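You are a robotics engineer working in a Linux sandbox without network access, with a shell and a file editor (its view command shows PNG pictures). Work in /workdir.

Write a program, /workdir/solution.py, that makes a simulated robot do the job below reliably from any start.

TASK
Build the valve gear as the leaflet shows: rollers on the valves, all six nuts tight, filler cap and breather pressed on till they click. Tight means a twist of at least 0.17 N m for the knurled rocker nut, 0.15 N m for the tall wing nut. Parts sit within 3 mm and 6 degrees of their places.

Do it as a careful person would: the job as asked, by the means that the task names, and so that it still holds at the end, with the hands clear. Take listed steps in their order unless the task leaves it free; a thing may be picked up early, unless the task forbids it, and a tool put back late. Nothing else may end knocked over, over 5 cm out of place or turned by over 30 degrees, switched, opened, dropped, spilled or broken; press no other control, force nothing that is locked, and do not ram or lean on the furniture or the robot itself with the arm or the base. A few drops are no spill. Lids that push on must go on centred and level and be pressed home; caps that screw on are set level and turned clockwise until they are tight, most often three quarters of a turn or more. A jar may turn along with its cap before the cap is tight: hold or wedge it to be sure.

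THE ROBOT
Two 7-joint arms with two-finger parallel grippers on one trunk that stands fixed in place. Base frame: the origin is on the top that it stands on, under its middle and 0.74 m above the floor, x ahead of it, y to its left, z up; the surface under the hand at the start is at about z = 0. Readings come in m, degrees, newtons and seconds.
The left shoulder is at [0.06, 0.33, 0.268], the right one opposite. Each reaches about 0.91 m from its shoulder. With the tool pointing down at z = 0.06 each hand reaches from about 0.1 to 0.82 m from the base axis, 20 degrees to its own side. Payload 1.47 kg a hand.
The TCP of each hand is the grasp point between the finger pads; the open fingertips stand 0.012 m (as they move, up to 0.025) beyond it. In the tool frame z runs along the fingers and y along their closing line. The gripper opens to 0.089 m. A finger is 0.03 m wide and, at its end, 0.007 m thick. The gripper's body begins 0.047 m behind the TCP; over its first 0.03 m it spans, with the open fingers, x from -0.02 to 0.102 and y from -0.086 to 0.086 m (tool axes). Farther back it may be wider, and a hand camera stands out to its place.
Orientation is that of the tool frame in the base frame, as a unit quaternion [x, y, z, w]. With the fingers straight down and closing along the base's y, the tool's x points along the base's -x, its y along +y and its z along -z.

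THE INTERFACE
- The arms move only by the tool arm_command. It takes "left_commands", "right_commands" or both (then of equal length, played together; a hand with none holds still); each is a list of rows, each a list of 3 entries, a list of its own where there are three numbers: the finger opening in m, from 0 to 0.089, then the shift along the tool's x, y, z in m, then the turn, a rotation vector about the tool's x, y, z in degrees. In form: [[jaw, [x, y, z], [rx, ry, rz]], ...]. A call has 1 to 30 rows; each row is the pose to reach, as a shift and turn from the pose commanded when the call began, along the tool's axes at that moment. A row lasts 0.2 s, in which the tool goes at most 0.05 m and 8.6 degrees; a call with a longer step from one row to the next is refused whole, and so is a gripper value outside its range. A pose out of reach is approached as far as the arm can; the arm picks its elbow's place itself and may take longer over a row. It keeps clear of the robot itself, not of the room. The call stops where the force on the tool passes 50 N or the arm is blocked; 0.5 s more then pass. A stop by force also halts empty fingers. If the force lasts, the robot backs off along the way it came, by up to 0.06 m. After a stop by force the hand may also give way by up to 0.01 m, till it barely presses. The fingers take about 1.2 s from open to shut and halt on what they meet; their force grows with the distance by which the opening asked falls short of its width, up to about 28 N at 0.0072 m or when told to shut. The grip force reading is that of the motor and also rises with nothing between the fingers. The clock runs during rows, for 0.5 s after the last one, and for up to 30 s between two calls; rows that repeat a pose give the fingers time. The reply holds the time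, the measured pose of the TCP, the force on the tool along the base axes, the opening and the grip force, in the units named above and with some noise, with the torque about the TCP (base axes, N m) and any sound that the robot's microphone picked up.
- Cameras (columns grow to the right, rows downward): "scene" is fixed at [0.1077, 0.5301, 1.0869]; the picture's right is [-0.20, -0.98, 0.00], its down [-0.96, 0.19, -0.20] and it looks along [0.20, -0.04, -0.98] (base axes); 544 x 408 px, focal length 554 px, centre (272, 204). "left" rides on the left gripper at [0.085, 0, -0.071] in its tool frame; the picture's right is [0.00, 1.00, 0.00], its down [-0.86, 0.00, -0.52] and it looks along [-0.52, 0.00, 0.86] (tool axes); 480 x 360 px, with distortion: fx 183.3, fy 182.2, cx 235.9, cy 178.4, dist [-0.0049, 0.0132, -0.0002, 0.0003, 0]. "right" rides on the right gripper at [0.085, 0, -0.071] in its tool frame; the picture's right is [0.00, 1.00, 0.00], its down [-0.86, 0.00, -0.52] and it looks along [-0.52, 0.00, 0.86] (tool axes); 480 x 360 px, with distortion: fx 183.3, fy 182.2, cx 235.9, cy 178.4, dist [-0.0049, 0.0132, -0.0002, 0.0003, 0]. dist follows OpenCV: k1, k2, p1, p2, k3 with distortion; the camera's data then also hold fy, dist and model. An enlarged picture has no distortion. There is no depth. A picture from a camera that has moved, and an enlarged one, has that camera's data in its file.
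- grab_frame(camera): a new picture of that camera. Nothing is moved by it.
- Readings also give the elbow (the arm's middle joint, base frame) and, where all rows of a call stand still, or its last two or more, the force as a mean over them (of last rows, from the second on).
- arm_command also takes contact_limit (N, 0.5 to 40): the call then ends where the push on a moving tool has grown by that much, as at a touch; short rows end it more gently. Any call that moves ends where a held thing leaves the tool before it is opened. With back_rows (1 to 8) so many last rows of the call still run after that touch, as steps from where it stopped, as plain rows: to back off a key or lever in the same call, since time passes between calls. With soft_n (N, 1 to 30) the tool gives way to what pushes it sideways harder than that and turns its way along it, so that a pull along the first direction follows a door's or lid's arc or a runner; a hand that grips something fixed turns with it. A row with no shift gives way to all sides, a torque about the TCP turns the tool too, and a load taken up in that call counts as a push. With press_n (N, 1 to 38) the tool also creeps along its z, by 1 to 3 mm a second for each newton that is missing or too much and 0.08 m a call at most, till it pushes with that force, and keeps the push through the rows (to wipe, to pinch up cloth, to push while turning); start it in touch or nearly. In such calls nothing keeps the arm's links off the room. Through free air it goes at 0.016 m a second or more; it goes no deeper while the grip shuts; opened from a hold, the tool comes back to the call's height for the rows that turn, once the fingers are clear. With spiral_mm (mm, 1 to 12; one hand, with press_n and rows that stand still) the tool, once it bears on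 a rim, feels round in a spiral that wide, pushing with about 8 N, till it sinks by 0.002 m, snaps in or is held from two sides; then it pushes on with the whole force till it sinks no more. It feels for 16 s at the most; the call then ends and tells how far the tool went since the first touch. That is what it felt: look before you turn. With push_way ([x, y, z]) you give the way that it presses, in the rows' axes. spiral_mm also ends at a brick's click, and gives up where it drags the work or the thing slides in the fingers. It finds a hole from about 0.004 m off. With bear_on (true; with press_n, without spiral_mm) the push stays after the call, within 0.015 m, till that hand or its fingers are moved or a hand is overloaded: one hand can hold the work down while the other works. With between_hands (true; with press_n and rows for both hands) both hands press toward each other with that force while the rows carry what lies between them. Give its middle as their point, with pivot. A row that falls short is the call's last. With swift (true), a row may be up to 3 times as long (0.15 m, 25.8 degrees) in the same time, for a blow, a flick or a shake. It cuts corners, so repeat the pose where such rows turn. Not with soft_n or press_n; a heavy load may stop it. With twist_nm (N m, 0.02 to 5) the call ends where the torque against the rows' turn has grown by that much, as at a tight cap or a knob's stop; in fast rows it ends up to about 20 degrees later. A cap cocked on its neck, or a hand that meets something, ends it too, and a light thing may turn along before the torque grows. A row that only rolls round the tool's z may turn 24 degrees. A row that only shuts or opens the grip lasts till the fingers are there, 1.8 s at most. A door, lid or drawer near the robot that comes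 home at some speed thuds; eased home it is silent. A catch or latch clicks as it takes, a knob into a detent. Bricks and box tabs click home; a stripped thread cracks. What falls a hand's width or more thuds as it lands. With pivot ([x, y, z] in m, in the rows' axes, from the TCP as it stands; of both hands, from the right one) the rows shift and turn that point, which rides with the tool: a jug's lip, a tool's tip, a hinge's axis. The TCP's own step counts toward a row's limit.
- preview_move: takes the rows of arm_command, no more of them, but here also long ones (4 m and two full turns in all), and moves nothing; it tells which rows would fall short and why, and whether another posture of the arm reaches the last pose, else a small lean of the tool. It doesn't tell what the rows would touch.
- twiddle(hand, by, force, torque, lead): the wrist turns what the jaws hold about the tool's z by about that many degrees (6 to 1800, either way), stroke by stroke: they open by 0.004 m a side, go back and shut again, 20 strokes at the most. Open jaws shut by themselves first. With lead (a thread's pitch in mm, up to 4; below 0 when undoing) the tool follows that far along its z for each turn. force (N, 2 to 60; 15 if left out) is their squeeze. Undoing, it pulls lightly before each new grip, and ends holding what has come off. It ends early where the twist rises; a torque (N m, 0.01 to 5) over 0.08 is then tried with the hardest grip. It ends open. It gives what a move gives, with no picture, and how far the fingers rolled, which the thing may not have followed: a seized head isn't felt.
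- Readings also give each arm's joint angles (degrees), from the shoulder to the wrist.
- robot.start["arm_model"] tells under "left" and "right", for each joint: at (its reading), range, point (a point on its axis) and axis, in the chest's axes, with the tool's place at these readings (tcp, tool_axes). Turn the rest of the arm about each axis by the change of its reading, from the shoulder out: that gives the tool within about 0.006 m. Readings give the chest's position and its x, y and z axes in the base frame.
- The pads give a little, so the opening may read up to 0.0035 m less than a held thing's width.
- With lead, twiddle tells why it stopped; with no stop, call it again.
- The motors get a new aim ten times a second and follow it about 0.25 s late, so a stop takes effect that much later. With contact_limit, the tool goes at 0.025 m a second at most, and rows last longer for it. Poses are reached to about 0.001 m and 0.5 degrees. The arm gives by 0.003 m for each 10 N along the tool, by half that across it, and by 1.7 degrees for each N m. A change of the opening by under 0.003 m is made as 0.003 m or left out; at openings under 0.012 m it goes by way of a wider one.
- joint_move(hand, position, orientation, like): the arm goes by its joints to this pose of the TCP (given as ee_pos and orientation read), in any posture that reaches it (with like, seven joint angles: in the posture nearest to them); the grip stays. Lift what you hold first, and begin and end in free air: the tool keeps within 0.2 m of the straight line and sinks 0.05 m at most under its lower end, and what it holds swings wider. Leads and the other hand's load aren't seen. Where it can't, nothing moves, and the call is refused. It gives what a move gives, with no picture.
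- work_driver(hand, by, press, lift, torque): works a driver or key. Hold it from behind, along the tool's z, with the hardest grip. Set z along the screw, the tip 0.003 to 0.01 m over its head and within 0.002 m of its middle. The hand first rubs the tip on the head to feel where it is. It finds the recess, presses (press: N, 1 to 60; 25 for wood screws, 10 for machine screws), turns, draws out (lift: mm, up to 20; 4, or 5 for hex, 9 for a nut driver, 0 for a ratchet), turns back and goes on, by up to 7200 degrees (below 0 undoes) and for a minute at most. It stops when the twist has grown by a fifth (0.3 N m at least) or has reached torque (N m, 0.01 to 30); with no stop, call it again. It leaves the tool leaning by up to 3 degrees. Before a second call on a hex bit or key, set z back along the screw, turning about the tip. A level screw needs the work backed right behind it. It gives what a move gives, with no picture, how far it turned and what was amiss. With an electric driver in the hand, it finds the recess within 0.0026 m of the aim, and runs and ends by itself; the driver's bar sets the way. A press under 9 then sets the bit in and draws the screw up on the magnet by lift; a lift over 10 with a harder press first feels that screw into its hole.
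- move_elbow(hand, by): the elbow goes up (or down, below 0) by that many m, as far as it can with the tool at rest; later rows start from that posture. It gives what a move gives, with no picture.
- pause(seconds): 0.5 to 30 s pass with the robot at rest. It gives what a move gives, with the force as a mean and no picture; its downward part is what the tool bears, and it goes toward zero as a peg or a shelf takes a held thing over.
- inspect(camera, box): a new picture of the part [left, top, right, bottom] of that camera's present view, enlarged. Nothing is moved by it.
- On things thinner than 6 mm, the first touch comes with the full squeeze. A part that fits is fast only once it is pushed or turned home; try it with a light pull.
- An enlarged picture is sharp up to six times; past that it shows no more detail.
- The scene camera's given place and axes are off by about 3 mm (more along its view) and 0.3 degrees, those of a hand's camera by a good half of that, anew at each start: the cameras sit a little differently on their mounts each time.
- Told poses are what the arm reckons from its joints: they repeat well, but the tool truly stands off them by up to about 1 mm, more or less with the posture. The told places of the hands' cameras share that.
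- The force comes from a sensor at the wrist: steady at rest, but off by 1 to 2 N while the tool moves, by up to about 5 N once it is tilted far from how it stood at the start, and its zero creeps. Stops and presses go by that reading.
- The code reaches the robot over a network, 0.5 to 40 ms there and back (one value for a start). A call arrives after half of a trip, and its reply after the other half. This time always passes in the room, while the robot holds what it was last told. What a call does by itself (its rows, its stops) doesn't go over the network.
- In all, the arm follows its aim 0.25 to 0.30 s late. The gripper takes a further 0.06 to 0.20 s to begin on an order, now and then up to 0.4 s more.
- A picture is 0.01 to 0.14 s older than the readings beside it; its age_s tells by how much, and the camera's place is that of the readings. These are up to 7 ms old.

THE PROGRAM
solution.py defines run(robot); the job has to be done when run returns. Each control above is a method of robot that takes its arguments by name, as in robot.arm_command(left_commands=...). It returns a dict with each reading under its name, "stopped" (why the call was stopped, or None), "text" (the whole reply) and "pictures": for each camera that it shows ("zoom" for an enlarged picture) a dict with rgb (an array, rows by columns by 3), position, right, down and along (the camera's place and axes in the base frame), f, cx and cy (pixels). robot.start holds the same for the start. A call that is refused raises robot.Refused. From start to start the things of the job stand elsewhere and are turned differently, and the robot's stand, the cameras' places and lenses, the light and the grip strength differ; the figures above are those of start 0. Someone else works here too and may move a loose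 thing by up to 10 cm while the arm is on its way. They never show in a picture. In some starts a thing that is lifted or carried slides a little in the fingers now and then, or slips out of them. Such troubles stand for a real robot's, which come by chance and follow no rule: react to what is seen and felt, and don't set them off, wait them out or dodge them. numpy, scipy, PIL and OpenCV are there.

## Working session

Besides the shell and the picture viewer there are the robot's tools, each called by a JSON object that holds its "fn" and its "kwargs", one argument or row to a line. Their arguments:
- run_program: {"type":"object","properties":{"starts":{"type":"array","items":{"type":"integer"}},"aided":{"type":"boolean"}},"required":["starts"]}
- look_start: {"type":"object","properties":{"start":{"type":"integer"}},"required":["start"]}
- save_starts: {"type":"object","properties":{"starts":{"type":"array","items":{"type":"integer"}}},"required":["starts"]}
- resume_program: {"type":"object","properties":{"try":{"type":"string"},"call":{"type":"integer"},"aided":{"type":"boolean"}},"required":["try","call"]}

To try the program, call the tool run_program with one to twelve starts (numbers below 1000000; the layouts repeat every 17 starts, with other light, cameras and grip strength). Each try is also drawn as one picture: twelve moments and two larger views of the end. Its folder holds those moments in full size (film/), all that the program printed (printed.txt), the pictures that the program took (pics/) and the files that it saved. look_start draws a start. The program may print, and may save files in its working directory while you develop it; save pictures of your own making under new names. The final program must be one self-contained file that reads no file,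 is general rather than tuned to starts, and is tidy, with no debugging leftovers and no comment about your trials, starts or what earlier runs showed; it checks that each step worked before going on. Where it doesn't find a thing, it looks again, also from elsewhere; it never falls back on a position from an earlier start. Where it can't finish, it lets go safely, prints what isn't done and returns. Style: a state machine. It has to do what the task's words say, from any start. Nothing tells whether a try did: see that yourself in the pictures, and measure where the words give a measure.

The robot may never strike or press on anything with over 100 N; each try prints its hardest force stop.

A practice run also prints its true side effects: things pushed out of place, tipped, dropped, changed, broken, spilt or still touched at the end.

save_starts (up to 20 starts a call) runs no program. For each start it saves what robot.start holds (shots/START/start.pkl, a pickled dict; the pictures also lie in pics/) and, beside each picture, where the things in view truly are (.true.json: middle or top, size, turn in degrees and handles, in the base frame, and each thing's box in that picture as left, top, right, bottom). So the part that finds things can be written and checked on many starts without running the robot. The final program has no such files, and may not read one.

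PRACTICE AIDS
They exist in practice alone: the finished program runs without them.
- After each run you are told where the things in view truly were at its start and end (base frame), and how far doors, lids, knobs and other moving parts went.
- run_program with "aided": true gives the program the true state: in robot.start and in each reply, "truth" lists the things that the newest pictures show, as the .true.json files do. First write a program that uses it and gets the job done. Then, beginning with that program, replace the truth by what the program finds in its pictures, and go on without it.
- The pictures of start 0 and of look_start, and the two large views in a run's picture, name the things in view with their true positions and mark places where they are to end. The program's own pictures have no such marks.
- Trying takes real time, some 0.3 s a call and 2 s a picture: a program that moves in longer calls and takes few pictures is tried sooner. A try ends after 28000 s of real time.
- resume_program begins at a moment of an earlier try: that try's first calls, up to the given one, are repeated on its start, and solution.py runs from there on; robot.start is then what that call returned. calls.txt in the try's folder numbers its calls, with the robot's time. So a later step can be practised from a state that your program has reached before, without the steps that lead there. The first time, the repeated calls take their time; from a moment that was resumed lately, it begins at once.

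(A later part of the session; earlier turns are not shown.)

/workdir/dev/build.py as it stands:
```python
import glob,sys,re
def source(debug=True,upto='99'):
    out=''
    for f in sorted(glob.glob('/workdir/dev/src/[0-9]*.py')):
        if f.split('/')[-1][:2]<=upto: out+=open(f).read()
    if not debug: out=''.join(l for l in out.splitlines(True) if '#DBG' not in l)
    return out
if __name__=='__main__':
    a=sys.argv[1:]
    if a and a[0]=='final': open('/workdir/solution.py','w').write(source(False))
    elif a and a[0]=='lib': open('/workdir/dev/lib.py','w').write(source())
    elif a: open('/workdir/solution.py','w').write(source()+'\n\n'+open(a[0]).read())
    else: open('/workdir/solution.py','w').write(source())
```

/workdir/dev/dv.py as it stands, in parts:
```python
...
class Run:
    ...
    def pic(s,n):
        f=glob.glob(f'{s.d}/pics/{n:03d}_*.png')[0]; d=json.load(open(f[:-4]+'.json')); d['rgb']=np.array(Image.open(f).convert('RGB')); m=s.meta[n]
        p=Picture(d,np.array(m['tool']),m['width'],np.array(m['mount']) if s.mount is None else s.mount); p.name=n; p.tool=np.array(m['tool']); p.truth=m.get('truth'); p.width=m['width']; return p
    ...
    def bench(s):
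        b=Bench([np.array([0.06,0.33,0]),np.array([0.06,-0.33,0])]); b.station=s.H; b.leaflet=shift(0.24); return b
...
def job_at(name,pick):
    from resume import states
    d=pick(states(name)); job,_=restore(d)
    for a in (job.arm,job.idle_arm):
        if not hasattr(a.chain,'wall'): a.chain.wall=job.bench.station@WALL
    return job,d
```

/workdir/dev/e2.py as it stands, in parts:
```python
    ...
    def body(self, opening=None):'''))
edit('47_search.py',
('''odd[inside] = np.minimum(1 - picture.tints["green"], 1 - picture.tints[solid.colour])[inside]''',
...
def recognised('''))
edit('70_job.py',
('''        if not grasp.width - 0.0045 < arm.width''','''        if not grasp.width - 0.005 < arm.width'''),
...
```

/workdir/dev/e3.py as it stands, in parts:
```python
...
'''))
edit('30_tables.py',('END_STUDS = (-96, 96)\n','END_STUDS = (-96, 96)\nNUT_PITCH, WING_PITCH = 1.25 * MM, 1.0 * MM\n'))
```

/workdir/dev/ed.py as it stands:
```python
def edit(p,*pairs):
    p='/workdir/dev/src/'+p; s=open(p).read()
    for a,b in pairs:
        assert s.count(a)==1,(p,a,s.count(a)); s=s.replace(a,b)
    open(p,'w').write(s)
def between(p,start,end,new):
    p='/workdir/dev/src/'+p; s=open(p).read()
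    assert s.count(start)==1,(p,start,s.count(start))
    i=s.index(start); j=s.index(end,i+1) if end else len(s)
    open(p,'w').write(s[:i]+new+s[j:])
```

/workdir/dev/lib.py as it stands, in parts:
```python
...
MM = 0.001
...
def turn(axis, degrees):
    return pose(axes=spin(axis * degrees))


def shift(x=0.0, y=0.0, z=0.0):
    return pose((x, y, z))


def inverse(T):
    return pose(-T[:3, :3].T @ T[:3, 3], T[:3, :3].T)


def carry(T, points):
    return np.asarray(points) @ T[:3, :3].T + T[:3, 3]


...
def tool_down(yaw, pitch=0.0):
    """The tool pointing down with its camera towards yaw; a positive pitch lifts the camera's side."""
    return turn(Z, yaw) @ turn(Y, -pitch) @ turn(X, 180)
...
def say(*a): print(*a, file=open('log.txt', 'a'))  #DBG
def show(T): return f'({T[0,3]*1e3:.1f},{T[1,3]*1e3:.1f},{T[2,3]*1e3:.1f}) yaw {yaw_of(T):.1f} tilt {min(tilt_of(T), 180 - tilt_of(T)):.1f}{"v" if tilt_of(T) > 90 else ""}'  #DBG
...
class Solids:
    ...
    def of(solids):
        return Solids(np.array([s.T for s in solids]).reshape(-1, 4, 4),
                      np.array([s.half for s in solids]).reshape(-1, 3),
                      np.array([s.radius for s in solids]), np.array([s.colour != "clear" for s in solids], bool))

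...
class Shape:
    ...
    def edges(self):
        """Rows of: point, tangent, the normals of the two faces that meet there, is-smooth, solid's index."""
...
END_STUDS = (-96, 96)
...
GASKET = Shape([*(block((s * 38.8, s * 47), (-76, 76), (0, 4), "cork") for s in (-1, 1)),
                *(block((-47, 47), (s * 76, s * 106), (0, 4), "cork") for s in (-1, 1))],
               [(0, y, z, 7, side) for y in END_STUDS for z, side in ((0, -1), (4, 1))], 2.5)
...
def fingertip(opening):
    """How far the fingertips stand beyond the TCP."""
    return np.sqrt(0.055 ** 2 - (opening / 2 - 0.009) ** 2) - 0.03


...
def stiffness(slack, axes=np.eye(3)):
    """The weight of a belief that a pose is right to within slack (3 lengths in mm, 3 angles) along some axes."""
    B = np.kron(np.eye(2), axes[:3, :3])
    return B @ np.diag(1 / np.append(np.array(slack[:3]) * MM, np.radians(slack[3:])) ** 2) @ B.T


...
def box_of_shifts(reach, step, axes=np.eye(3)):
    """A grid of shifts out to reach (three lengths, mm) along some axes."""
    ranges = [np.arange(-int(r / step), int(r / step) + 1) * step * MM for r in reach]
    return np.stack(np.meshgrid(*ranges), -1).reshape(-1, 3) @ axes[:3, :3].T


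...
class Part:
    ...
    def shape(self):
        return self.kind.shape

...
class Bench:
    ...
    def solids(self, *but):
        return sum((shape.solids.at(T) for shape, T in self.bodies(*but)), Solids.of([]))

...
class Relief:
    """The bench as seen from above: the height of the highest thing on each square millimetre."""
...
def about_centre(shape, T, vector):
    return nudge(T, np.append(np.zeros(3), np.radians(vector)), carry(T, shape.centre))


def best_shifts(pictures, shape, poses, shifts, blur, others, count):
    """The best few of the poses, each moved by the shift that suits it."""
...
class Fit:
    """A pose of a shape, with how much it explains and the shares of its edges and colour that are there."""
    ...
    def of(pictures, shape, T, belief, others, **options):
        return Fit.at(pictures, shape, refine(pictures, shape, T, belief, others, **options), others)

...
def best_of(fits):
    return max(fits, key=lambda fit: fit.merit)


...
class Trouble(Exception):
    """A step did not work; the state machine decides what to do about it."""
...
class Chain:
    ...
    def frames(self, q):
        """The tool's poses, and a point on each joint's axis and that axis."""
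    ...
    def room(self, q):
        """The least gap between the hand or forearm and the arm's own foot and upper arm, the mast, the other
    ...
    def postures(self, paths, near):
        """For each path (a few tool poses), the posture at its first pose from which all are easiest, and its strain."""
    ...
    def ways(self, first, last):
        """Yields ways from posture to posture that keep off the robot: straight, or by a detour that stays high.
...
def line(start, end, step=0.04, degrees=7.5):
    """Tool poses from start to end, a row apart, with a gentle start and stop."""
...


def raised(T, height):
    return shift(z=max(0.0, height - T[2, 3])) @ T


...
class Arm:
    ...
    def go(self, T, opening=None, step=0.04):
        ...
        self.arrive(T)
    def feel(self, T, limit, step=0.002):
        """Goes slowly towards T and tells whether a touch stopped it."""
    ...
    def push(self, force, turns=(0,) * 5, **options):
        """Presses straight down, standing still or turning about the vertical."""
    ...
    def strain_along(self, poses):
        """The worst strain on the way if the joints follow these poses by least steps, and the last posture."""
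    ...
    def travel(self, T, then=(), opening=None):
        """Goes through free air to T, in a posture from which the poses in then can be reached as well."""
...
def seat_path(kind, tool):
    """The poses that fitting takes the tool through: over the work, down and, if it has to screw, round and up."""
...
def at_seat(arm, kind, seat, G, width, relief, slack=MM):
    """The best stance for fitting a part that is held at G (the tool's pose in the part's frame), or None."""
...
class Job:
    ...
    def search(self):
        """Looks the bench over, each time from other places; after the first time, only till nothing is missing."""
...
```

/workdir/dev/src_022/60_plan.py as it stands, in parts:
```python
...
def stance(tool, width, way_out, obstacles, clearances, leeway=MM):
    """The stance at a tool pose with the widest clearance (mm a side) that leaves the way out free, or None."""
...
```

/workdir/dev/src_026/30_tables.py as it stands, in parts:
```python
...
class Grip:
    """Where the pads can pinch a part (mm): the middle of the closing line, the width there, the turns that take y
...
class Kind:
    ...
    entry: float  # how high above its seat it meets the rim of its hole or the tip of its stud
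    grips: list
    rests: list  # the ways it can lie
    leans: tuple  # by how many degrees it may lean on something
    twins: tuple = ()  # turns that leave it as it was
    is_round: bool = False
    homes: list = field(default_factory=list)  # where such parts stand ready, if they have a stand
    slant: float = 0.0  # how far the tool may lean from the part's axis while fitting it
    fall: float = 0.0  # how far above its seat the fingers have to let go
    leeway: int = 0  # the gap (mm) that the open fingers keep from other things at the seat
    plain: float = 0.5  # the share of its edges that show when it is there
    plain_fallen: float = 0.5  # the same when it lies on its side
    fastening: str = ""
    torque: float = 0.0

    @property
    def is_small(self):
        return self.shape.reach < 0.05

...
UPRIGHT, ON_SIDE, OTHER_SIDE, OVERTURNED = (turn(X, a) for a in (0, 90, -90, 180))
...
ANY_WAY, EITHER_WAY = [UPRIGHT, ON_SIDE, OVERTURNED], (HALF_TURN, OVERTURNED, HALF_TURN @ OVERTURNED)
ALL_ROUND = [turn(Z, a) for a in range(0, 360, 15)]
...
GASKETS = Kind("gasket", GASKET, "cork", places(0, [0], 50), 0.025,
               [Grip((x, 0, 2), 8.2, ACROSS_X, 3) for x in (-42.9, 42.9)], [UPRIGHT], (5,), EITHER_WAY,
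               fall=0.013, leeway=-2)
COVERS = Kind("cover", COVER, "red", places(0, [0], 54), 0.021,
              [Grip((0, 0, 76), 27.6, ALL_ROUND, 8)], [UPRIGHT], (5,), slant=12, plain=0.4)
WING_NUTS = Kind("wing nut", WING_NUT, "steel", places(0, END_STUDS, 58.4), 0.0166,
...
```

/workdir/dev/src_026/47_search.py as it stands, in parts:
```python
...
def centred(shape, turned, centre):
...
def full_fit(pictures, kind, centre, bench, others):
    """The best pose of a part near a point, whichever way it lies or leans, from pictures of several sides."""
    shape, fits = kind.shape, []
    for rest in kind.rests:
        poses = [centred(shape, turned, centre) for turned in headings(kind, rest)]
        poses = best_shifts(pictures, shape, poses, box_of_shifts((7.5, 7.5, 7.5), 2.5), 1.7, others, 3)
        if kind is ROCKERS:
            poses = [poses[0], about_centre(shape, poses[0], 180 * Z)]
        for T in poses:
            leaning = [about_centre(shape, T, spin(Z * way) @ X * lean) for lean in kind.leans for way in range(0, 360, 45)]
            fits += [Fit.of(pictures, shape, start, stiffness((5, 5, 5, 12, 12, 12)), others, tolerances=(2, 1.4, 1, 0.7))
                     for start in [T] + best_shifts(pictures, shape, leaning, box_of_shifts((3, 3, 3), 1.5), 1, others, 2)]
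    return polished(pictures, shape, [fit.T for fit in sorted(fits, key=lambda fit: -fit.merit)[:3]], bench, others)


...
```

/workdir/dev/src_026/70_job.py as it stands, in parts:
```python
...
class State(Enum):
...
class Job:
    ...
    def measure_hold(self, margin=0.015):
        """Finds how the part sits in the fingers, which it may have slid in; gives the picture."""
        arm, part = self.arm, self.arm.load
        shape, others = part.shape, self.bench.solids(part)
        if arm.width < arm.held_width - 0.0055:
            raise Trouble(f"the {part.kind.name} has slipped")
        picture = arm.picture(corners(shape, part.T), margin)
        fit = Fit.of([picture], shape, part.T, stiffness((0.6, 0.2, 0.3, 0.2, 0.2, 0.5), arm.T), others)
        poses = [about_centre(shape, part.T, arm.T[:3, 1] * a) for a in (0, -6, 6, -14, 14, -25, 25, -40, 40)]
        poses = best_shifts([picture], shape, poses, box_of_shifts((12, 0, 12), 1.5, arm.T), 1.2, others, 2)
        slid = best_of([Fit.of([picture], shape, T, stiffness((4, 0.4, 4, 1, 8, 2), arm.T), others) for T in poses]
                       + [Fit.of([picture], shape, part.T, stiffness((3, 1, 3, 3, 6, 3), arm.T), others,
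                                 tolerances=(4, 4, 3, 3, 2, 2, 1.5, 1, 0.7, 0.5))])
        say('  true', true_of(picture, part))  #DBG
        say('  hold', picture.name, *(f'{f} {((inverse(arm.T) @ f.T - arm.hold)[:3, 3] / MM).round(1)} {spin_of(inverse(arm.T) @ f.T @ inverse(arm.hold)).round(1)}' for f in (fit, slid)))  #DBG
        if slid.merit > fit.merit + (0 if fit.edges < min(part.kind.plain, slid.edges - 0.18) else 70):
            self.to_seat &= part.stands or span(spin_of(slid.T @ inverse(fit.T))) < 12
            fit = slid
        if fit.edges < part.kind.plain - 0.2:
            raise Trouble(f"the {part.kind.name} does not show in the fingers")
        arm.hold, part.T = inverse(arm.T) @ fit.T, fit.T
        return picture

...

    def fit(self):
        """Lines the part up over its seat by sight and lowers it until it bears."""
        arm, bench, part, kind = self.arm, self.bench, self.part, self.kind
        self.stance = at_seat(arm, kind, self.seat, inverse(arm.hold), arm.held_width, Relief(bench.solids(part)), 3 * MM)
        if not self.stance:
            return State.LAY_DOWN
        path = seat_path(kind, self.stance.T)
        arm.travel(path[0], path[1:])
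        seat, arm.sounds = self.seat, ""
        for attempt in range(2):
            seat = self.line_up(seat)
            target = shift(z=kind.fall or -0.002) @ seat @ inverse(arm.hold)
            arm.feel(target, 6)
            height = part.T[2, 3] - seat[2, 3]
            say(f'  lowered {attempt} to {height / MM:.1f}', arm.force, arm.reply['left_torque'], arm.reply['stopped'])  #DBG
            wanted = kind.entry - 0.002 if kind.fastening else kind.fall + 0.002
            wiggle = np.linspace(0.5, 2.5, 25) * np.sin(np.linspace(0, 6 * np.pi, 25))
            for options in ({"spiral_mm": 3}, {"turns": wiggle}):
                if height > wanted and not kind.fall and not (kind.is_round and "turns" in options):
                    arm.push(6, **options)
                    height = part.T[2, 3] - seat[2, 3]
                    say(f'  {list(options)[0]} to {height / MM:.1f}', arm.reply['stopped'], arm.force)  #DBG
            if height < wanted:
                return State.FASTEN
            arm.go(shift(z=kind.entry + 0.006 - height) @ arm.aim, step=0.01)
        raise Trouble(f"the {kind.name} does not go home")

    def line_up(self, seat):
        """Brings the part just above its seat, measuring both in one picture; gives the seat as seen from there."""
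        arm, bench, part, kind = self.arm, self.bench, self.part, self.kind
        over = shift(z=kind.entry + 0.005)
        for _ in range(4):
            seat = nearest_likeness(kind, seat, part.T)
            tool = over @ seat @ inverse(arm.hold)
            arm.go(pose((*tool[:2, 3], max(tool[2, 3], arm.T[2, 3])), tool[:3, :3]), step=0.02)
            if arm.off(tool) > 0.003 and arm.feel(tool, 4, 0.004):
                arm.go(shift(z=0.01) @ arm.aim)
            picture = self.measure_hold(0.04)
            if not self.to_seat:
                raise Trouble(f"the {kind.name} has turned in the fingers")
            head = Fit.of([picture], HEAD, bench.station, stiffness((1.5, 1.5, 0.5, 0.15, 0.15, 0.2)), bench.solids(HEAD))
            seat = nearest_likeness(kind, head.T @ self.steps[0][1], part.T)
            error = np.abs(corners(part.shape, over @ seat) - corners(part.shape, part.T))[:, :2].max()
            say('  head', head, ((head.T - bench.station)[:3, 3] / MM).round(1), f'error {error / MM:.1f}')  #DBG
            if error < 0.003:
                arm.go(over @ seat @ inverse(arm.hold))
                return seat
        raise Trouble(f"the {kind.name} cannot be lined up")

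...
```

View /workdir/v/a.png

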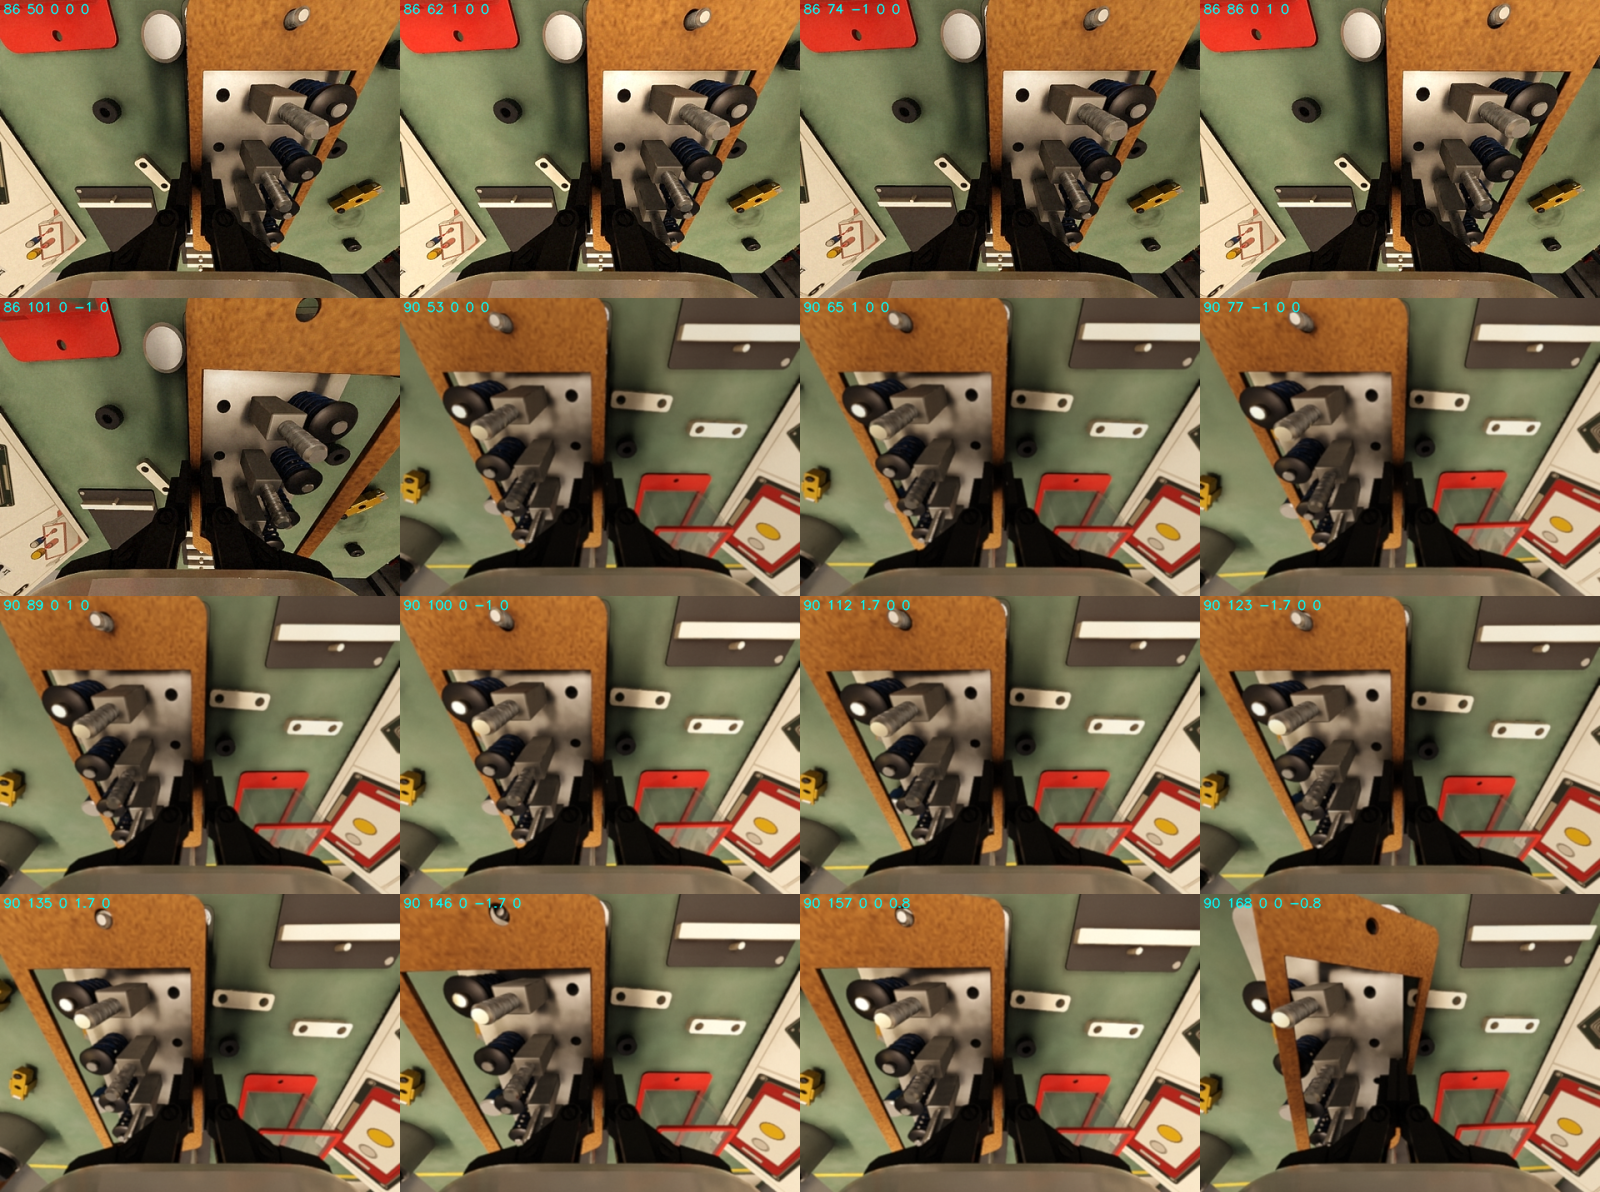

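```bash
cd /workdir; cat > /tmp/g3.py <<'EOF'
from dv import *
import re
for s in (86,90):
    r=Run(f'028_start{s}')
    b=r.bench(); b.station=shift(0.2907,0.3927,0.0003) if s==86 else shift(0.2897,0.1928,0.0003)
    others=b.solids()
    for l in r.log:
        if l.startswith('OFF'):
            n=int(re.search(r' (\d+) <',l).group(1)); p=r.pic(n); tool=p.tool
            m=re.search(r'<\(([-\d.]+),([-\d.]+),([-\d.]+)\) yaw (\S+)',l); x,y,z,yaw=map(float,m.groups())
            T=shift(x*MM,y*MM,z*MM)@turn(Z,yaw); shape=GASKET
            t0=time.time()
            fit=Fit.of([p],shape,T,stiffness((0.6, 0.2, 0.3, 0.2, 0.2, 0.5), tool),others)
            poses = [about_centre(shape, T, tool[:3, 1] * a) for a in (0, -6, 6, -14, 14, -25, 25, -40, 40)]
            poses = best_shifts([p], shape, poses, box_of_shifts((12, 0, 12), 1.5, tool), 1.2, others, 2)
            old = best_of([Fit.of([p], shape, P, stiffness((4, 0.4, 4, 1, 8, 2), tool), others) for P in poses]
                       + [Fit.of([p], shape, T, stiffness((3, 1, 3, 3, 6, 3), tool), others, tolerances=(4, 4, 3, 3, 2, 2, 1.5, 1, 0.7, 0.5))])
            t1=time.time()
            pivot=tool@shift(z=fingertip(p.width)-0.003)
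            new=best_of(Fit.of([p], shape, pivot@turn(X,a)@inverse(pivot)@T, stiffness((3, 1, 3, 3, 6, 3), tool), others, tolerances=(4, 4, 3, 3, 2, 2, 1.5, 1, 0.7, 0.5)) for a in (0,-8,8,-16,16,-24,24))
            holes=lambda f:((carry(f.T,np.outer(END_STUDS,Y)*MM)[:,2]-0.05)/MM).round(1)
            print(s,n,'true',l[l.rindex('[('):],'|',fit.edges.round(2),old,new,holes(new),round(t1-t0,1),round(time.time()-t1,1))
EOF
./py /tmp/g3.py
```

```text
86 50 true [([0.29, 0.393, 0.066], -90.0, 0)] | 0.73 <(290.6,392.7,63.5) yaw 0.1 tilt 0.3 m789 e0.73 t0.92> <(290.7,392.6,65.1) yaw 0.0 tilt 1.7 m758 e0.70 t0.91> [15.2 15.1] 0.3 0.4
86 62 true [([0.291, 0.392, 0.066], -90.0, 0)] | 0.74 <(291.2,392.2,64.0) yaw 0.2 tilt 0.4 m805 e0.75 t0.92> <(291.4,392.2,64.9) yaw 0.1 tilt 0.6 m772 e0.72 t0.92> [14.5 15.4] 0.2 0.3
86 74 true [([0.289, 0.393, 0.066], -90.0, 0)] | 0.73 <(290.3,392.6,63.3) yaw 0.3 tilt 0.2 m788 e0.73 t0.93> <(290.4,392.4,64.6) yaw 0.2 tilt 1.5 m767 e0.71 t0.92> [14.3 14.8] 0.3 0.4
86 86 true [([0.29, 0.393, 0.07], -90.0, 6)] | 0.64 <(290.4,393.6,63.6) yaw 0.1 tilt 0.2 m638 e0.65 t0.83> <(290.3,393.2,69.1) yaw 0.1 tilt 3.7 m811 e0.72 t0.91> [19.3 18.9] 0.3 0.4
86 101 true [([0.293, 0.385, 0.078], -90.0, 20)] | 0.31 <(291.1,383.5,60.9) yaw -0.0 tilt 0.5 m396 e0.41 t0.84> <(292.1,387.9,54.7) yaw -0.2 tilt 8.0 m446 e0.44 t0.88> [0.8 8.5] 0.3 0.5
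90 53 true [([0.29, 0.193, 0.065], 90.0, 1)] | 0.66 <(290.0,192.7,63.0) yaw 180.0 tilt 0.5 m736 e0.67 t0.94> <(290.0,192.7,63.4) yaw 179.9 tilt 0.9 m735 e0.67 t0.94> [14.4 12.4] 0.3 0.4
90 65 true [([0.29, 0.192, 0.067], 90.0, 3)] | 0.53 <(290.1,192.3,64.8) yaw 179.7 tilt 2.6 m774 e0.68 t0.93> <(290.1,192.3,64.8) yaw 179.7 tilt 2.6 m774 e0.68 t0.93> [14.2 15.5] 0.3 0.5
90 77 true [([0.289, 0.192, 0.065], 90.0, 1)] | 0.64 <(289.2,192.3,62.5) yaw 179.7 tilt 0.5 m725 e0.64 t0.93> <(289.3,192.3,62.6) yaw 179.8 tilt 0.5 m724 e0.64 t0.93> [12.4 12.7] 0.3 0.4
90 89 true [([0.29, 0.193, 0.065], 90.0, 0)] | 0.68 <(290.0,193.0,62.7) yaw -180.0 tilt 0.2 m763 e0.68 t0.94> <(289.9,193.0,62.7) yaw 180.0 tilt 0.2 m762 e0.68 t0.93> [12.7 12.6] 0.3 0.4
90 100 true [([0.29, 0.192, 0.066], 90.0, 0)] | 0.69 <(289.9,191.6,63.2) yaw 180.0 tilt 0.1 m778 e0.69 t0.93> <(289.9,191.6,63.2) yaw 180.0 tilt 0.1 m778 e0.69 t0.93> [13.3 13.1] 0.3 0.5
90 112 true [([0.291, 0.192, 0.072], 90.0, 10)] | 0.54 <(290.5,191.9,65.3) yaw -179.7 tilt 1.1 m579 e0.59 t0.82> <(290.1,192.1,71.4) yaw 179.8 tilt 6.1 m811 e0.69 t0.92> [17.4 25.4] 0.3 0.4
90 123 true [([0.29, 0.193, 0.068], 90.0, 9)] | 0.62 <(289.3,192.5,62.8) yaw -179.9 tilt 0.2 m624 e0.62 t0.85> <(289.1,192.7,67.0) yaw 179.8 tilt 6.4 m804 e0.69 t0.93> [17.1 16.8] 0.3 0.4
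90 135 true [([0.29, 0.193, 0.073], 90.0, 11)] | 0.43 <(289.9,192.8,67.8) yaw -179.9 tilt 1.2 m571 e0.59 t0.80> <(289.5,192.8,71.7) yaw 179.8 tilt 8.8 m803 e0.64 t0.93> [21.7 21.6] 0.3 0.8
90 146 true [([0.292, 0.19, 0.078], 91.0, 21)] | 0.47 <(290.2,189.5,61.5) yaw -179.3 tilt 0.5 m529 e0.48 t0.85> <(291.5,190.0,75.7) yaw -179.4 tilt 19.9 m675 e0.55 t0.93> [26.6 24.9] 0.3 0.4
90 157 true [([0.292, 0.193, 0.075], 91.0, 18)] | 0.44 <(290.6,192.4,62.0) yaw -178.9 tilt 0.7 m504 e0.45 t0.84> <(290.7,192.6,73.9) yaw -179.4 tilt 12.6 m733 e0.60 t0.92> [22.2 25.6] 0.2 0.4
90 168 true [([0.307, 0.192, 0.07], 82.0, 28)] | 0.18 <(290.1,198.2,61.0) yaw 179.2 tilt 5.9 m129 e0.20 t0.70> <(290.1,191.4,60.7) yaw 179.2 tilt 10.0 m155 e0.27 t0.68> [ 7.6 13.9] 0.3 0.3
```

```bash
cd /workdir/dev; cat ed.py; cat > /tmp/e.py <<'EOF'
from ed import *
edit('30_tables.py',
("""    fall: float = 0.0  # how far above its seat the fingers have to let go
""","""    fall: float = 0.0  # how far above its seat the fingers have to let go
    rolls: tuple = (0,)  # by how many degrees it may tip between the pads
"""),
("""[UPRIGHT], (5,), EITHER_WAY,
               fall=0.013, leeway=-2)""","""[UPRIGHT], (8, 20), EITHER_WAY,
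               fall=0.016, rolls=(0, -6, 6, -13, 13, -21, 21), leeway=-2, plain=0.47)"""),
("[Grip((0, 0, 76), 27.6, ALL_ROUND, 8)], [UPRIGHT], (5,), slant=12","[Grip((0, 0, 76), 27.6, ALL_ROUND, 8)], [UPRIGHT], (8,), slant=12"))
edit('47_search.py',
("""    shape, fits = kind.shape, []
    for rest in kind.rests:
        poses = [centred(shape, turned, centre)""","""    shape, fits, coarse = kind.shape, [], max(1.0, kind.shape.reach / 0.04)
    belief, tolerances = stiffness((5, 5, 5, 12, 12, 12)), np.geomspace(2 * coarse, 0.7, round(4 * coarse ** 0.5))
    for rest in kind.rests:
        poses = [centred(shape, turned, centre)"""),
("""            fits += [Fit.of(pictures, shape, start, stiffness((5, 5, 5, 12, 12, 12)), others, tolerances=(2, 1.4, 1, 0.7))
                     for start in [T] + best_shifts(pictures, shape, leaning, box_of_shifts((3, 3, 3), 1.5), 1, others, 2)]
""","""            leaning = best_shifts(pictures, shape, leaning, coarse * box_of_shifts((3, 3, 3), 1.5), coarse, others, 2)
            fits += [Fit.of(pictures, shape, start, belief, others, tolerances=tolerances) for start in [T] + leaning]
"""))
edit('70_job.py',
("""        slid = best_of([Fit.of([picture], shape, T, stiffness((4, 0.4, 4, 1, 8, 2), arm.T), others) for T in poses]
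                       + [Fit.of([picture], shape, part.T, stiffness((3, 1, 3, 3, 6, 3), arm.T), others,
                                 tolerances=(4, 4, 3, 3, 2, 2, 1.5, 1, 0.7, 0.5))])
""","""        pads = arm.T @ shift(z=fingertip(arm.width) - 0.003)
        slid = best_of([Fit.of([picture], shape, T, stiffness((4, 0.4, 4, 1, 8, 2), arm.T), others) for T in poses]
                       + [Fit.of([picture], shape, pads @ turn(X, a) @ inverse(pads) @ part.T,
                                 stiffness((3, 1, 3, 3, 6, 3), arm.T), others,
                                 tolerances=(4, 4, 3, 3, 2, 2, 1.5, 1, 0.7, 0.5)) for a in part.kind.rolls])
"""))
between('70_job.py','    def fit(self):','    def line_up(self, seat):','''    def fit(self):
        """Lines the part up over its seat by sight and lowers it until it bears."""
        arm, bench, part, kind = self.arm, self.bench, self.part, self.kind
        if self.retries:
            self.measure_hold()
        self.stance = at_seat(arm, kind, self.seat, inverse(arm.hold), arm.held_width, Relief(bench.solids(part)), 3 * MM)
        if not self.stance:
            return State.LAY_DOWN
        path = seat_path(kind, self.stance.T)
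        arm.travel(path[0], path[1:])
        seat, arm.sounds = self.seat, ""
        for _ in range(1 if kind.fall else 2):
            seat = self.line_up(seat)
            arm.feel(shift(z=kind.fall or -0.002) @ seat @ inverse(arm.hold), 6)
            say(f'  lowered to {(part.T[2, 3] - seat[2, 3]) / MM:.1f}', arm.force, arm.reply['left_torque'], (arm.reply['stopped'] or '')[:40])  #DBG
            if self.is_threaded(seat) if kind.fall else self.goes_in(seat):
                return State.FASTEN
            arm.go(shift(z=max(0.004, seat[2, 3] + kind.entry + 0.006 - part.T[2, 3])) @ arm.aim, step=0.01)
        raise Trouble(f"the {kind.name} does not go home")

    def goes_in(self, seat):
        """Whether the part is in its hole or on its stud; where it bears on the rim, feels round for the way in."""
        kind, wiggle = self.kind, np.linspace(0.5, 2.5, 25) * np.sin(np.linspace(0, 6 * np.pi, 25))
        wanted = seat[2, 3] + (kind.entry - 0.002 if kind.fastening else 0.002)
        for options in [{"spiral_mm": 3}] + ([] if kind.is_round else [{"turns": wiggle}]):
            if self.part.T[2, 3] > wanted:
                self.arm.push(6, **options)
                say(f'  {list(options)[0]} to {(self.part.T[2, 3] - seat[2, 3]) / MM:.1f}', self.arm.reply['stopped'], self.arm.force)  #DBG
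        return self.part.T[2, 3] < wanted

    def is_threaded(self, seat):
        """Whether both holes of the gasket are on their studs. It gives way in the pads, so only a look tells."""
        self.measure_hold()
        say('  holes', ((carry(self.part.T, np.outer(END_STUDS, Y) * MM)[:, 2] - seat[2, 3]) / MM).round(1), self.arm.width)  #DBG
        return carry(self.part.T, np.outer(END_STUDS, Y) * MM)[:, 2].max() < seat[2, 3] + self.kind.entry - 0.0035

''')
EOF
PYTHONPATH=. python3 /tmp/e.py; grep -n "def line_up" -B3 src/70_job.py | head; grep -n "TROUBLE\|swing\|view failed" ../runs/026_start87/log.txt | cut -c1-230 | sed -n 1,80p | grep -n -B3 -A25 "camera cannot" | head -70
```

```text
def edit(p,*pairs):
    p='/workdir/dev/src/'+p; s=open(p).read()
    for a,b in pairs:
        assert s.count(a)==1,(p,a,s.count(a)); s=s.replace(a,b)
    open(p,'w').write(s)
def between(p,start,end,new):
    p='/workdir/dev/src/'+p; s=open(p).read()
    assert s.count(start)==1,(p,start,s.count(start))
    i=s.index(start); j=s.index(end,i+1) if end else len(s)
    open(p,'w').write(s[:i]+new+s[j:])
364-        say('  holes', ((carry(self.part.T, np.outer(END_STUDS, Y) * MM)[:, 2] - seat[2, 3]) / MM).round(1), self.arm.width)  #DBG
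365-        return carry(self.part.T, np.outer(END_STUDS, Y) * MM)[:, 2].max() < seat[2, 3] + self.kind.entry - 0.0035
366-
367:    def line_up(self, seat):
26-329:view failed no clear way leads there
27-330:view failed no clear way leads there
28-331:view failed no clear way leads there
29:332:TROUBLE MEASURE the camera cannot be brought there
30-336:view failed no clear way leads there
31-337:view failed no clear way leads there
32-338:view failed no clear way leads there
33-339:view failed no clear way leads there
34:340:TROUBLE MEASURE the camera cannot be brought there
35-344:view failed no clear way leads there
36-345:view failed no clear way leads there
37-346:view failed no clear way leads there
38-347:view failed no clear way leads there
39:348:TROUBLE MEASURE the camera cannot be brought there
40-352:view failed no clear way leads there
41-353:view failed no clear way leads there
42-354:view failed no clear way leads there
43-355:view failed no clear way leads there
44:356:TROUBLE MEASURE the camera cannot be brought there
45-360:view failed no clear way leads there
46-361:view failed no clear way leads there
47-362:view failed no clear way leads there
48-363:view failed no clear way leads there
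49:364:TROUBLE MEASURE the camera cannot be brought there
50-368:view failed no clear way leads there
51-369:view failed no clear way leads there
52-370:view failed no clear way leads there
53-371:view failed no clear way leads there
54:372:TROUBLE MEASURE the camera cannot be brought there
55-376:view failed no clear way leads there
56-377:view failed no clear way leads there
57-378:view failed no clear way leads there
58-379:view failed no clear way leads there
59:380:TROUBLE MEASURE the camera cannot be brought there
60-384:view failed no clear way leads there
61-385:view failed no clear way leads there
62-386:view failed no clear way leads there
63-387:view failed no clear way leads there
64:388:TROUBLE MEASURE the camera cannot be brought there
65-392:view failed no clear way leads there
66-393:view failed no clear way leads there
67-394:view failed no clear way leads there
68-395:view failed no clear way leads there
69:396:TROUBLE MEASURE the camera cannot be brought there
70-400:view failed no clear way leads there
71-401:view failed no clear way leads there
72-402:view failed no clear way leads there
73-403:view failed no clear way leads there
74:404:TROUBLE MEASURE the camera cannot be brought there
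75-408:view failed no clear way leads there
76-409:view failed no clear way leads there
77-410:view failed no clear way leads there
78-411:view failed no clear way leads there
79:412:TROUBLE MEASURE the camera cannot be brought there
80-417:view failed no clear way leads there
```

```bash
cd /workdir; sed -n 296,330p runs/026_start87/log.txt | cut -c1-210; sed -n 410,440p runs/026_start87/log.txt | cut -c1-210
```

```text
  twiddle (240.4,21.6,134.8) yaw -155.5 tilt 0.7v 9.1 0.0 the jaws are shut, and hold nothing 
TROUBLE FASTEN the knurled nut does not get tight
965 cpu93 RECOVER 9 knurled nut
968 cpu93 CHOOSE 9 knurled nut
968 cpu93 MEASURE 9 knurled nut
  examined knurled nut [470, 472] <(240.1,23.0,94.8) yaw -2.4 tilt 1.8 m219 e0.80 t0.95> from (241.2,21.6,103.2) yaw -95.3 tilt 0.7
971 cpu95 PLAN 9 knurled nut
  plan seat (240.4,22.8,125.7) yaw 177.6 tilt 0.0v G (0.0,0.0,31.0) yaw 180.0 tilt 0.0v w 0.022 open 0.034 0.1
971 cpu96 PICK 9 knurled nut
  swing (303.5,79.5,195.7) yaw -159.6 tilt 25.4v [  44.  -24.  -11.  149.   26.   54. -138.] -> (240.4,22.8,170.7) yaw 177.6 tilt 0.0v [ 123.   28.  -83.  113. -149.  -66.   26.] 2
  pre-grasp 479 <(239.0,22.3,94.7) yaw -2.3 tilt 0.0 m88 e0.67 t0.88> [-1.5 -0.6 -0. ]
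  gripped 0.0224 [-0.2  2.1  0.8] [-0.6  0.2  0.3]
990 cpu97 FASTEN 9 knurled nut
  twiddle (239.2,22.8,125.9) yaw 167.9 tilt 0.1v 0.5 2.0 the twist at the wrist rose to the torque asked for 
1004 cpu97 CHECK 9 knurled nut
  check [487] <(240.3,22.5,93.5) yaw -12.1 tilt 0.9 m93 e0.68 t0.91> [-0.1 -0.3 -0.7] 
1004 cpu97 CHOOSE 8 
1004 cpu97 MEASURE 8 knurled nut
  swing (239.4,23.1,175.9) yaw 167.9 tilt 0.1v [ 120.   26.  -77.  115. -150.  -62.   17.] -> (84.4,116.3,103.1) yaw 164.9 tilt 19.3v [  64.  -28.   -4.  150. -160.  -53.   35.] 1
  examined knurled nut [491, 493] <(18.0,100.7,-0.1) yaw 11.8 tilt 5.1 m168 e0.80 t0.65> from (17.9,99.5,-2.7) yaw -158.3 tilt 3.1
  third view 496 <(18.2,100.3,0.2) yaw -112.9 tilt 3.8 m277 e0.79 t0.75>
1015 cpu99 PLAN 8 knurled nut
  plan move (24.1,103.3,30.2) yaw 36.2 tilt 19.3v G (-7.1,4.1,29.3) yaw 150.0 tilt 22.5v w 0.022 open 0.034 5.3
1015 cpu99 PICK 8 knurled nut
  pre-grasp 499 <(18.4,100.6,0.5) yaw -114.7 tilt 3.8 m103 e0.75 t0.94> [0.1 0.3 0. ]
  gripped 0.0224 [ 0.4 -0.6  1. ] [-0.3  0.1  0.6]
  true 
  hold 506 <(18.0,101.0,54.6) yaw -115.0 tilt 3.6 m91 e0.64 t0.97> [ 0.1 -0.2  0.3] [-0.1 -0.2  0.3] <(15.0,98.5,53.0) yaw -115.7 tilt 0.6 m105 e0.74 t0.99> [-3.1  0.1  3. ] [-1.1 -2.9  1.5]
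1028 cpu100 LAY_DOWN 8 knurled nut
  laid (350.5,31.3,0.3) yaw -89.9 tilt 0.2 [ 0.1 -0.4  0.3]
1040 cpu100 CHOOSE 8 knurled nut
1040 cpu100 MEASURE 8 knurled nut
view failed no clear way leads there
view failed no clear way leads there
view failed no clear way leads there
view failed no clear way leads there
view failed no clear way leads there
TROUBLE MEASURE the camera cannot be brought there
1107 cpu130 RECOVER 8 knurled nut
1112 cpu130 CHOOSE 8 knurled nut
1112 cpu130 SEARCH 8 knurled nut
   recognised [548] 38 knurled nut <(355.5,28.7,3.8) yaw 9.0 tilt 9.3 m100 e0.71 t0.79> d nut:100 ather:0 r cap:-70
view failed no clear way leads there
   recognised [551] 24 knurled nut <(434.1,75.7,20.8) yaw 13.1 tilt 11.6v m81 e0.47 t0.93> d nut:81 ather:-7
  swing (323.2,339.6,242.6) yaw 55.4 tilt 26.8v [  14.  -12.  -38.  131. -159.  -64. -155.] -> (140.7,82.0,247.0) yaw -76.5 tilt 19.6v [ 59. -47.  -3. 154.  18.  73. -26.] 2
  swing (485.6,-187.3,253.6) yaw -29.7 tilt 11.8v [ 68.  33. -24.  73.  10.  65.  16.] -> (-45.4,455.3,173.9) yaw -85.6 tilt 46.7v [-131.  -16.    3.  142.   -1.  101.  155.] 1
1158 cpu137 IDENTIFY 8 knurled nut
known: asket [402, 227, 11] 1.46; r cap [207, -175, 29] 1.57; ather [319, 115, 20] 1.79; cover [353, -116, 42] 1.70; d nut [354, 29, 11] 1.42; d nut [435, 74, 14] 0.94;
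  swing (117.4,488.5,226.9) yaw -134.8 tilt 28.1v [-98. -39.  22. 148.   9.  98. 143.] -> (458.8,98.9,128.6) yaw -134.8 tilt 6.0v [ 31.  -1.   1. 123.  -7.  57. -98.] 1
  examined knurled nut [578, 580] <(436.5,66.4,0.3) yaw -5.2 tilt 0.3 m198 e0.76 t0.89> from (434.1,75.7,20.8) yaw 108.3 tilt 11.6v
1169 cpu138 IDENTIFY 8 knurled nut
known: asket [402, 227, 11] 1.46; r cap [207, -175, 29] 1.57; ather [319, 115, 20] 1.79; cover [353, -116, 42] 1.70; d nut [354, 29, 11] 1.42; d nut [436, 66, 8] 1.52;
1169 cpu138 CHOOSE 8 knurled nut
1169 cpu138 MEASURE 8 knurled nut
1169 cpu138 PLAN 8 knurled nut
  plan seat (436.4,66.2,31.2) yaw -155.2 tilt 0.3v G (0.0,-0.0,31.0) yaw -150.0 tilt 0.0v w 0.022 open 0.034 0.1
1169 cpu139 PICK 8 knurled nut
  pre-grasp 583 <(435.8,65.6,0.4) yaw -5.4 tilt 0.3 m87 e0.69 t0.84> [-0.7 -0.8  0.1]
  gripped 0.0227 [ 0.5 -0.3 -0.1] [ 0.3  0.5 -0. ]
  true 
  hold 590 <(435.6,66.3,55.9) yaw -5.4 tilt 0.3 m99 e0.67 t0.99> [-0.8 -0.2 -0.1] [-0.   0.1 -0. ] <(436.0,66.3,55.1) yaw -5.5 tilt 1.4 m103 e0.70 t1.00> [-1.1 -0.3  0.7] [0.2 1.5 0.1]
1183 cpu139 FIT 8 knurled nut
  swing (435.3,66.1,86.8) yaw -155.5 tilt 0.4v [  24.   11.   12.  130.   -4.   40. -118.] -> (240.7,62.5,195.0) yaw -45.3 tilt 0.1v [ 56. -27.  -0. 148.   0.  60.  11.] 1
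  true 
  hold 597 <(241.4,62.5,111.5) yaw 104.8 tilt 0.1 m81 e0.58 t0.93> [ 0.2 -0.3  0.1] [0. 0. 0.] <(241.4,62.7,110.4) yaw 104.8 tilt 3.3 m97 e0.69 t0.96> [ 0.1 -0.5  1.2] [ 0.4  3.3 -0. ]
  head <(240.8,43.0,-0.1) yaw -0.2 tilt 0.1 m168 e0.49 t0.51> [ 0.3  0.2 -0.2] error 0.7
```

```bash
cd /workdir; cat dev/sim.py; cat dev/resume.py | head -30
```

```text
from dv import *
import pickle
class FakeArm(Arm):
    def __init__(s,d,bench):
        s.chain=Chain.__new__(Chain); s.chain.__dict__.update(d['chain']); s.q=d['q']; s.T=s.aim=d['T']; s.bench=bench; s.load=None; s.width=s.opening=0.04; s.previews=0; s.side='left'
    def reaches(s,T,opening):
        s.previews+=1; return s.chain.off_foot(T[None])[0]>0.011
def scene(d):
    b=Bench(d['feet']); b.station=d['station']; b.leaflet=shift(0.24)
    b.parts=[Part(LEAFLET_ORDER[k],T,fitted=f,measured=m) for k,T,f,m in d['parts']]
    for p in b.parts: p.T=shift(z=max(0.0,-carry(p.T,p.shape.cloud)[:,2].min()))@p.T
    steps=[(k,s) for k in LEAFLET_ORDER for s in k.seats][-d['steps']:]
    part=b.parts[d['i']]
    return FakeArm(d,b),part,(b.station@steps[0][1] if steps[0][0] is part.kind else None)
def tell(arm,part,f):
    if not f: return 'NONE'
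    grip=[g for g in part.kind.grips if abs(g.width*MM-f.width)<1e-6]
    b=max(bite(f.G[None],faces(part.shape,g,w)[0],f.width)[0] for g in grip for w in range(len(g.ways)) if abs(g.ways[w][:3,1]@f.G[:3,1])>0.999)
    s=f"{'seat' if f.to_seat else 'move'} c{f.cost:.1f} lean {lean_of(f.T):.0f} skew {span(spin_of(f.T@inverse(part.T@f.G))):.0f} G {show(f.G)} w{f.width*1e3:.0f}/{f.opening*1e3:.0f} bite {b*1e3:.1f} foot {arm.chain.off_foot(f.T[None])[0]*1e3:.0f} gap {arm.bench.obstacles(part).gap(gripper(round(f.opening*1e3),round(f.width*1e3)).at(f.T))*1e3:.1f}"
    if not f.to_seat:
        arm.load,arm.hold,arm.held_width=part,inverse(f.G),f.width
        r=at_rest(arm); arm.load=None
        if r: P=r.T@inverse(f.G); s+=f" -> tilt {tilt_of(P):.0f} lean {lean_of(r.T):.0f} low {carry(P,part.shape.cloud)[:,2].min()*1e3:.1f} c{r.cost:.1f}"
        else: s+=' -> NO REST'
    return s
if __name__=='__main__':
    for s,d in pickle.load(open('/workdir/dev/fails022.pkl','rb')).items():
        arm,part,seat=scene(d); t=time.time(); f=at_part(arm,part,seat); t=time.time()-t
        print(s,part.kind.name,f'{t:.1f}s p{arm.previews}',tell(arm,part,f))
"""resume.py RUN TIME [STATE] [extra.py]: builds solution.py to go on from the checkpoint at that time"""
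import sys,pickle,base64,os
sys.path.insert(0,'/workdir/dev'); import build
def states(run):
    f=open(f'/workdir/runs/{run}/states.pkl','rb'); out=[]
    try:
        while True: out.append(pickle.load(f))
    except EOFError: return out
if __name__=='__main__':
    run,t=sys.argv[1],float(sys.argv[2]); rest=sys.argv[3:]
    extra=''.join(open(a).read() for a in rest if a.endswith('.py')); names=[a for a in rest if not a.endswith('.py')]
    d=min((d for d in states(run) if not names or d['state']==names[0]),key=lambda d:abs(d['t']-t))
    calls=[l.split() for l in open(f'/workdir/runs/{run}/calls.txt') if l[0].isdigit()]
    n=[c for c in calls if float(c[1])<=d['t']+0.051][-1]
    code=f'''

def run(robot):
    import base64
    job, state = restore(_pickle.loads(base64.b64decode({base64.b64encode(pickle.dumps(d))!r})), robot)
    job.arm.read(robot.start)
    if 'prepare' in globals(): state = prepare(job, state)
    job.run(state)
'''
    open('/workdir/solution.py','w').write(build.source()+code+'\n\n'+extra)
    print(d['t'],d['state'],d['steps'],'-> call',n)
```

```bash
cd /workdir; cat > /tmp/f1.py <<'EOF'
from dv import *
job,d=job_at('026_start87',lambda S:[s for s in S if s['state']=='MEASURE' and s['t']>1039][0])
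arm=job.arm; ch=arm.chain; print(arm.q, show(arm.T), show(ch.wall))
for h in (0.2,0.27,0.36):
    begin=raised(arm.aim,h); rise,first=arm.strain_along(line(arm.aim,begin))
    mid=np.where(np.arange(7)==5,30,first)
    way=np.linspace(first,mid,25); T=ch.frames(way)[0]
    print(h,rise,first.round(),'room',ch.room(way).min().round(3),'z',T[:,2,3].min().round(2),T[:,2,3].max().round(2),'x',T[:,0,3].min().round(2),T[:,0,3].max().round(2))
    end=shift(0.35,0.1,h)@tool_down(180); (last,),(s,)=ch.postures([[end]],first); print(last.round(),s)
    way=np.linspace(mid,last,25); T=ch.frames(way)[0]
    print('   room',ch.room(way).min().round(3),'z',T[:,2,3].min().round(2),T[:,2,3].max().round(2),'x',T[:,0,3].min().round(2),T[:,0,3].max().round(2))
    print(len(list(ch.ways(first,last))))
EOF
./py /tmp/f1.py; grep -h "swing" runs/02[4-6]_*/log.txt | awk '{print $NF}' | sort | uniq -c; grep -c "no clear way" runs/02[4-6]_*/log.txt | grep -v ":0"
```

```text
[  39.6   28.5  -15.   111.7 -139.9  -49.6 -122.1] (354.3,38.5,80.8) yaw 60.6 tilt 22.3v (651.7,42.8,-0.1) yaw -0.1 tilt 0.1
0.2 0.5253485607309016 [  45.   19.  -19.  104. -148.  -64. -108.] room -0.085 z 0.18 0.33 x 0.35 0.71
[  38.  -17.    0.  139.    0.   58. -142.] 1.5734607440474831e-10
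   room -0.085 z 0.2 0.34 x 0.35 0.71
0
0.27 0.528120512907616 [  47.   16.  -20.   95. -151.  -73. -102.] room -0.091 z 0.25 0.46 x 0.35 0.71
[  38.  -21.    0.  131.    0.   70. -142.] 6.892971323028235e-11
   room -0.091 z 0.27 0.47 x 0.35 0.71
0
0.36 0.9908993206967373 [  47.   16.  -21.   79. -152.  -87.  -95.] room -0.085 z 0.35 0.62 x 0.35 0.71
[  38.  -21.    0.  116.    0.   85. -142.] 4.9134976940232456e-12
   room -0.085 z 0.36 0.64 x 0.35 0.71
0
    855 1
    117 2
runs/024_start53/log.txt:14
runs/024_start64/log.txt:134
runs/025_start70/log.txt:12
runs/025_start72/log.txt:2
runs/025_start77/log.txt:2
runs/025_start78/log.txt:8
runs/025_start84/log.txt:1
runs/026_start86/log.txt:1
runs/026_start87/log.txt:45
```

```bash
cd /workdir; grep -h "TROUBLE" runs/02[4-6]_*/log.txt | sed 's/[0-9]\+\.[0-9]\+/N/g' | cut -c1-110 | sort | uniq -c | sort -rn | head -50
```

```text
     49 TROUBLE PLAN no grasp reaches the pushrod
     43 TROUBLE FIT dropped on purpose
     27 TROUBLE LAY_DOWN the arm fell short by N m: None
     13 TROUBLE PICK the arm fell short by N m: None
     13 TROUBLE LAY_DOWN no clear way leads there
     11 TROUBLE MEASURE the camera cannot be brought there
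     10 TROUBLE PICK the fingers did not close on the pushrod
      9 TROUBLE IDENTIFY no knurled nut is in sight
      8 TROUBLE PLAN no grasp reaches the wing nut
      6 TROUBLE IDENTIFY no wing nut is in sight
      6 TROUBLE IDENTIFY no gasket is in sight
      5 TROUBLE IDENTIFY the camera cannot be brought there
      5 TROUBLE IDENTIFY no breather is in sight
      5 TROUBLE FIT the gasket does not go home
      4 TROUBLE FIT the cover does not go home
      3 TROUBLE PICK the rocker is no longer where it was
      3 TROUBLE PICK the pushrod did not come up
      3 TROUBLE IDENTIFY no pushrod is in sight
      3 TROUBLE FASTEN the knurled nut does not get tight
      3 TROUBLE FASTEN the arm fell short by N m: stopped in row 4 (left hand): the force on the tool passed its limit
      2 TROUBLE PICK the rocker did not come up
      2 TROUBLE PICK the pushrod guide is no longer where it was
      2 TROUBLE PICK the knurled nut is no longer where it was
      2 TROUBLE PICK the fingers were stopped N m short of the filler cap
      2 TROUBLE PICK the arm fell short by N m: stopped in row 6 (left hand): the arm was blocked (arm near the robot'
      2 TROUBLE PICK the arm fell short by N m: stopped in row 2 (left hand): the held thing left the tool; the comman
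      2 TROUBLE FIT the pushrod does not go home
      2 TROUBLE FIT the arm fell short by N m: stopped (left hand): the held thing left the tool; the commanded pose i
      2 TROUBLE FIT the arm fell short by N m: None
      2 TROUBLE FINISH arm_command was refused: row 1 steps farther than a row can; nothing moved
      1 TROUBLE PLAN no grasp reaches the knurled nut
      1 TROUBLE PICK the wing nut did not come up
      1 TROUBLE PICK the knurled nut did not come up
      1 TROUBLE PICK the gasket is no longer where it was
      1 TROUBLE PICK the gasket does not show in the fingers
      1 TROUBLE PICK the fingers were stopped N m short of the knurled nut
      1 TROUBLE PICK the fingers did not close on the breather
      1 TROUBLE PICK the cover did not come up
      1 TROUBLE PICK the breather does not show in the fingers
      1 TROUBLE PICK the arm fell short by N m: stopped in row 7 (left hand): the arm was blocked (arm near the robot'
      1 TROUBLE PICK no clear way leads there
      1 TROUBLE LAY_DOWN the arm fell short by N m: stopped in row 5 (left hand): the held thing left the tool; the co
      1 TROUBLE LAY_DOWN the arm fell short by N m: stopped in row 20 (left hand): the held thing left the tool; the c
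      1 TROUBLE FIT the gasket does not show in the fingers
      1 TROUBLE FIT the arm fell short by N m: stopped in row 6 (left hand): the held thing left the tool; the command
      1 TROUBLE FASTEN the filler cap does not click
      1 TROUBLE FASTEN the arm fell short by N m: None
```

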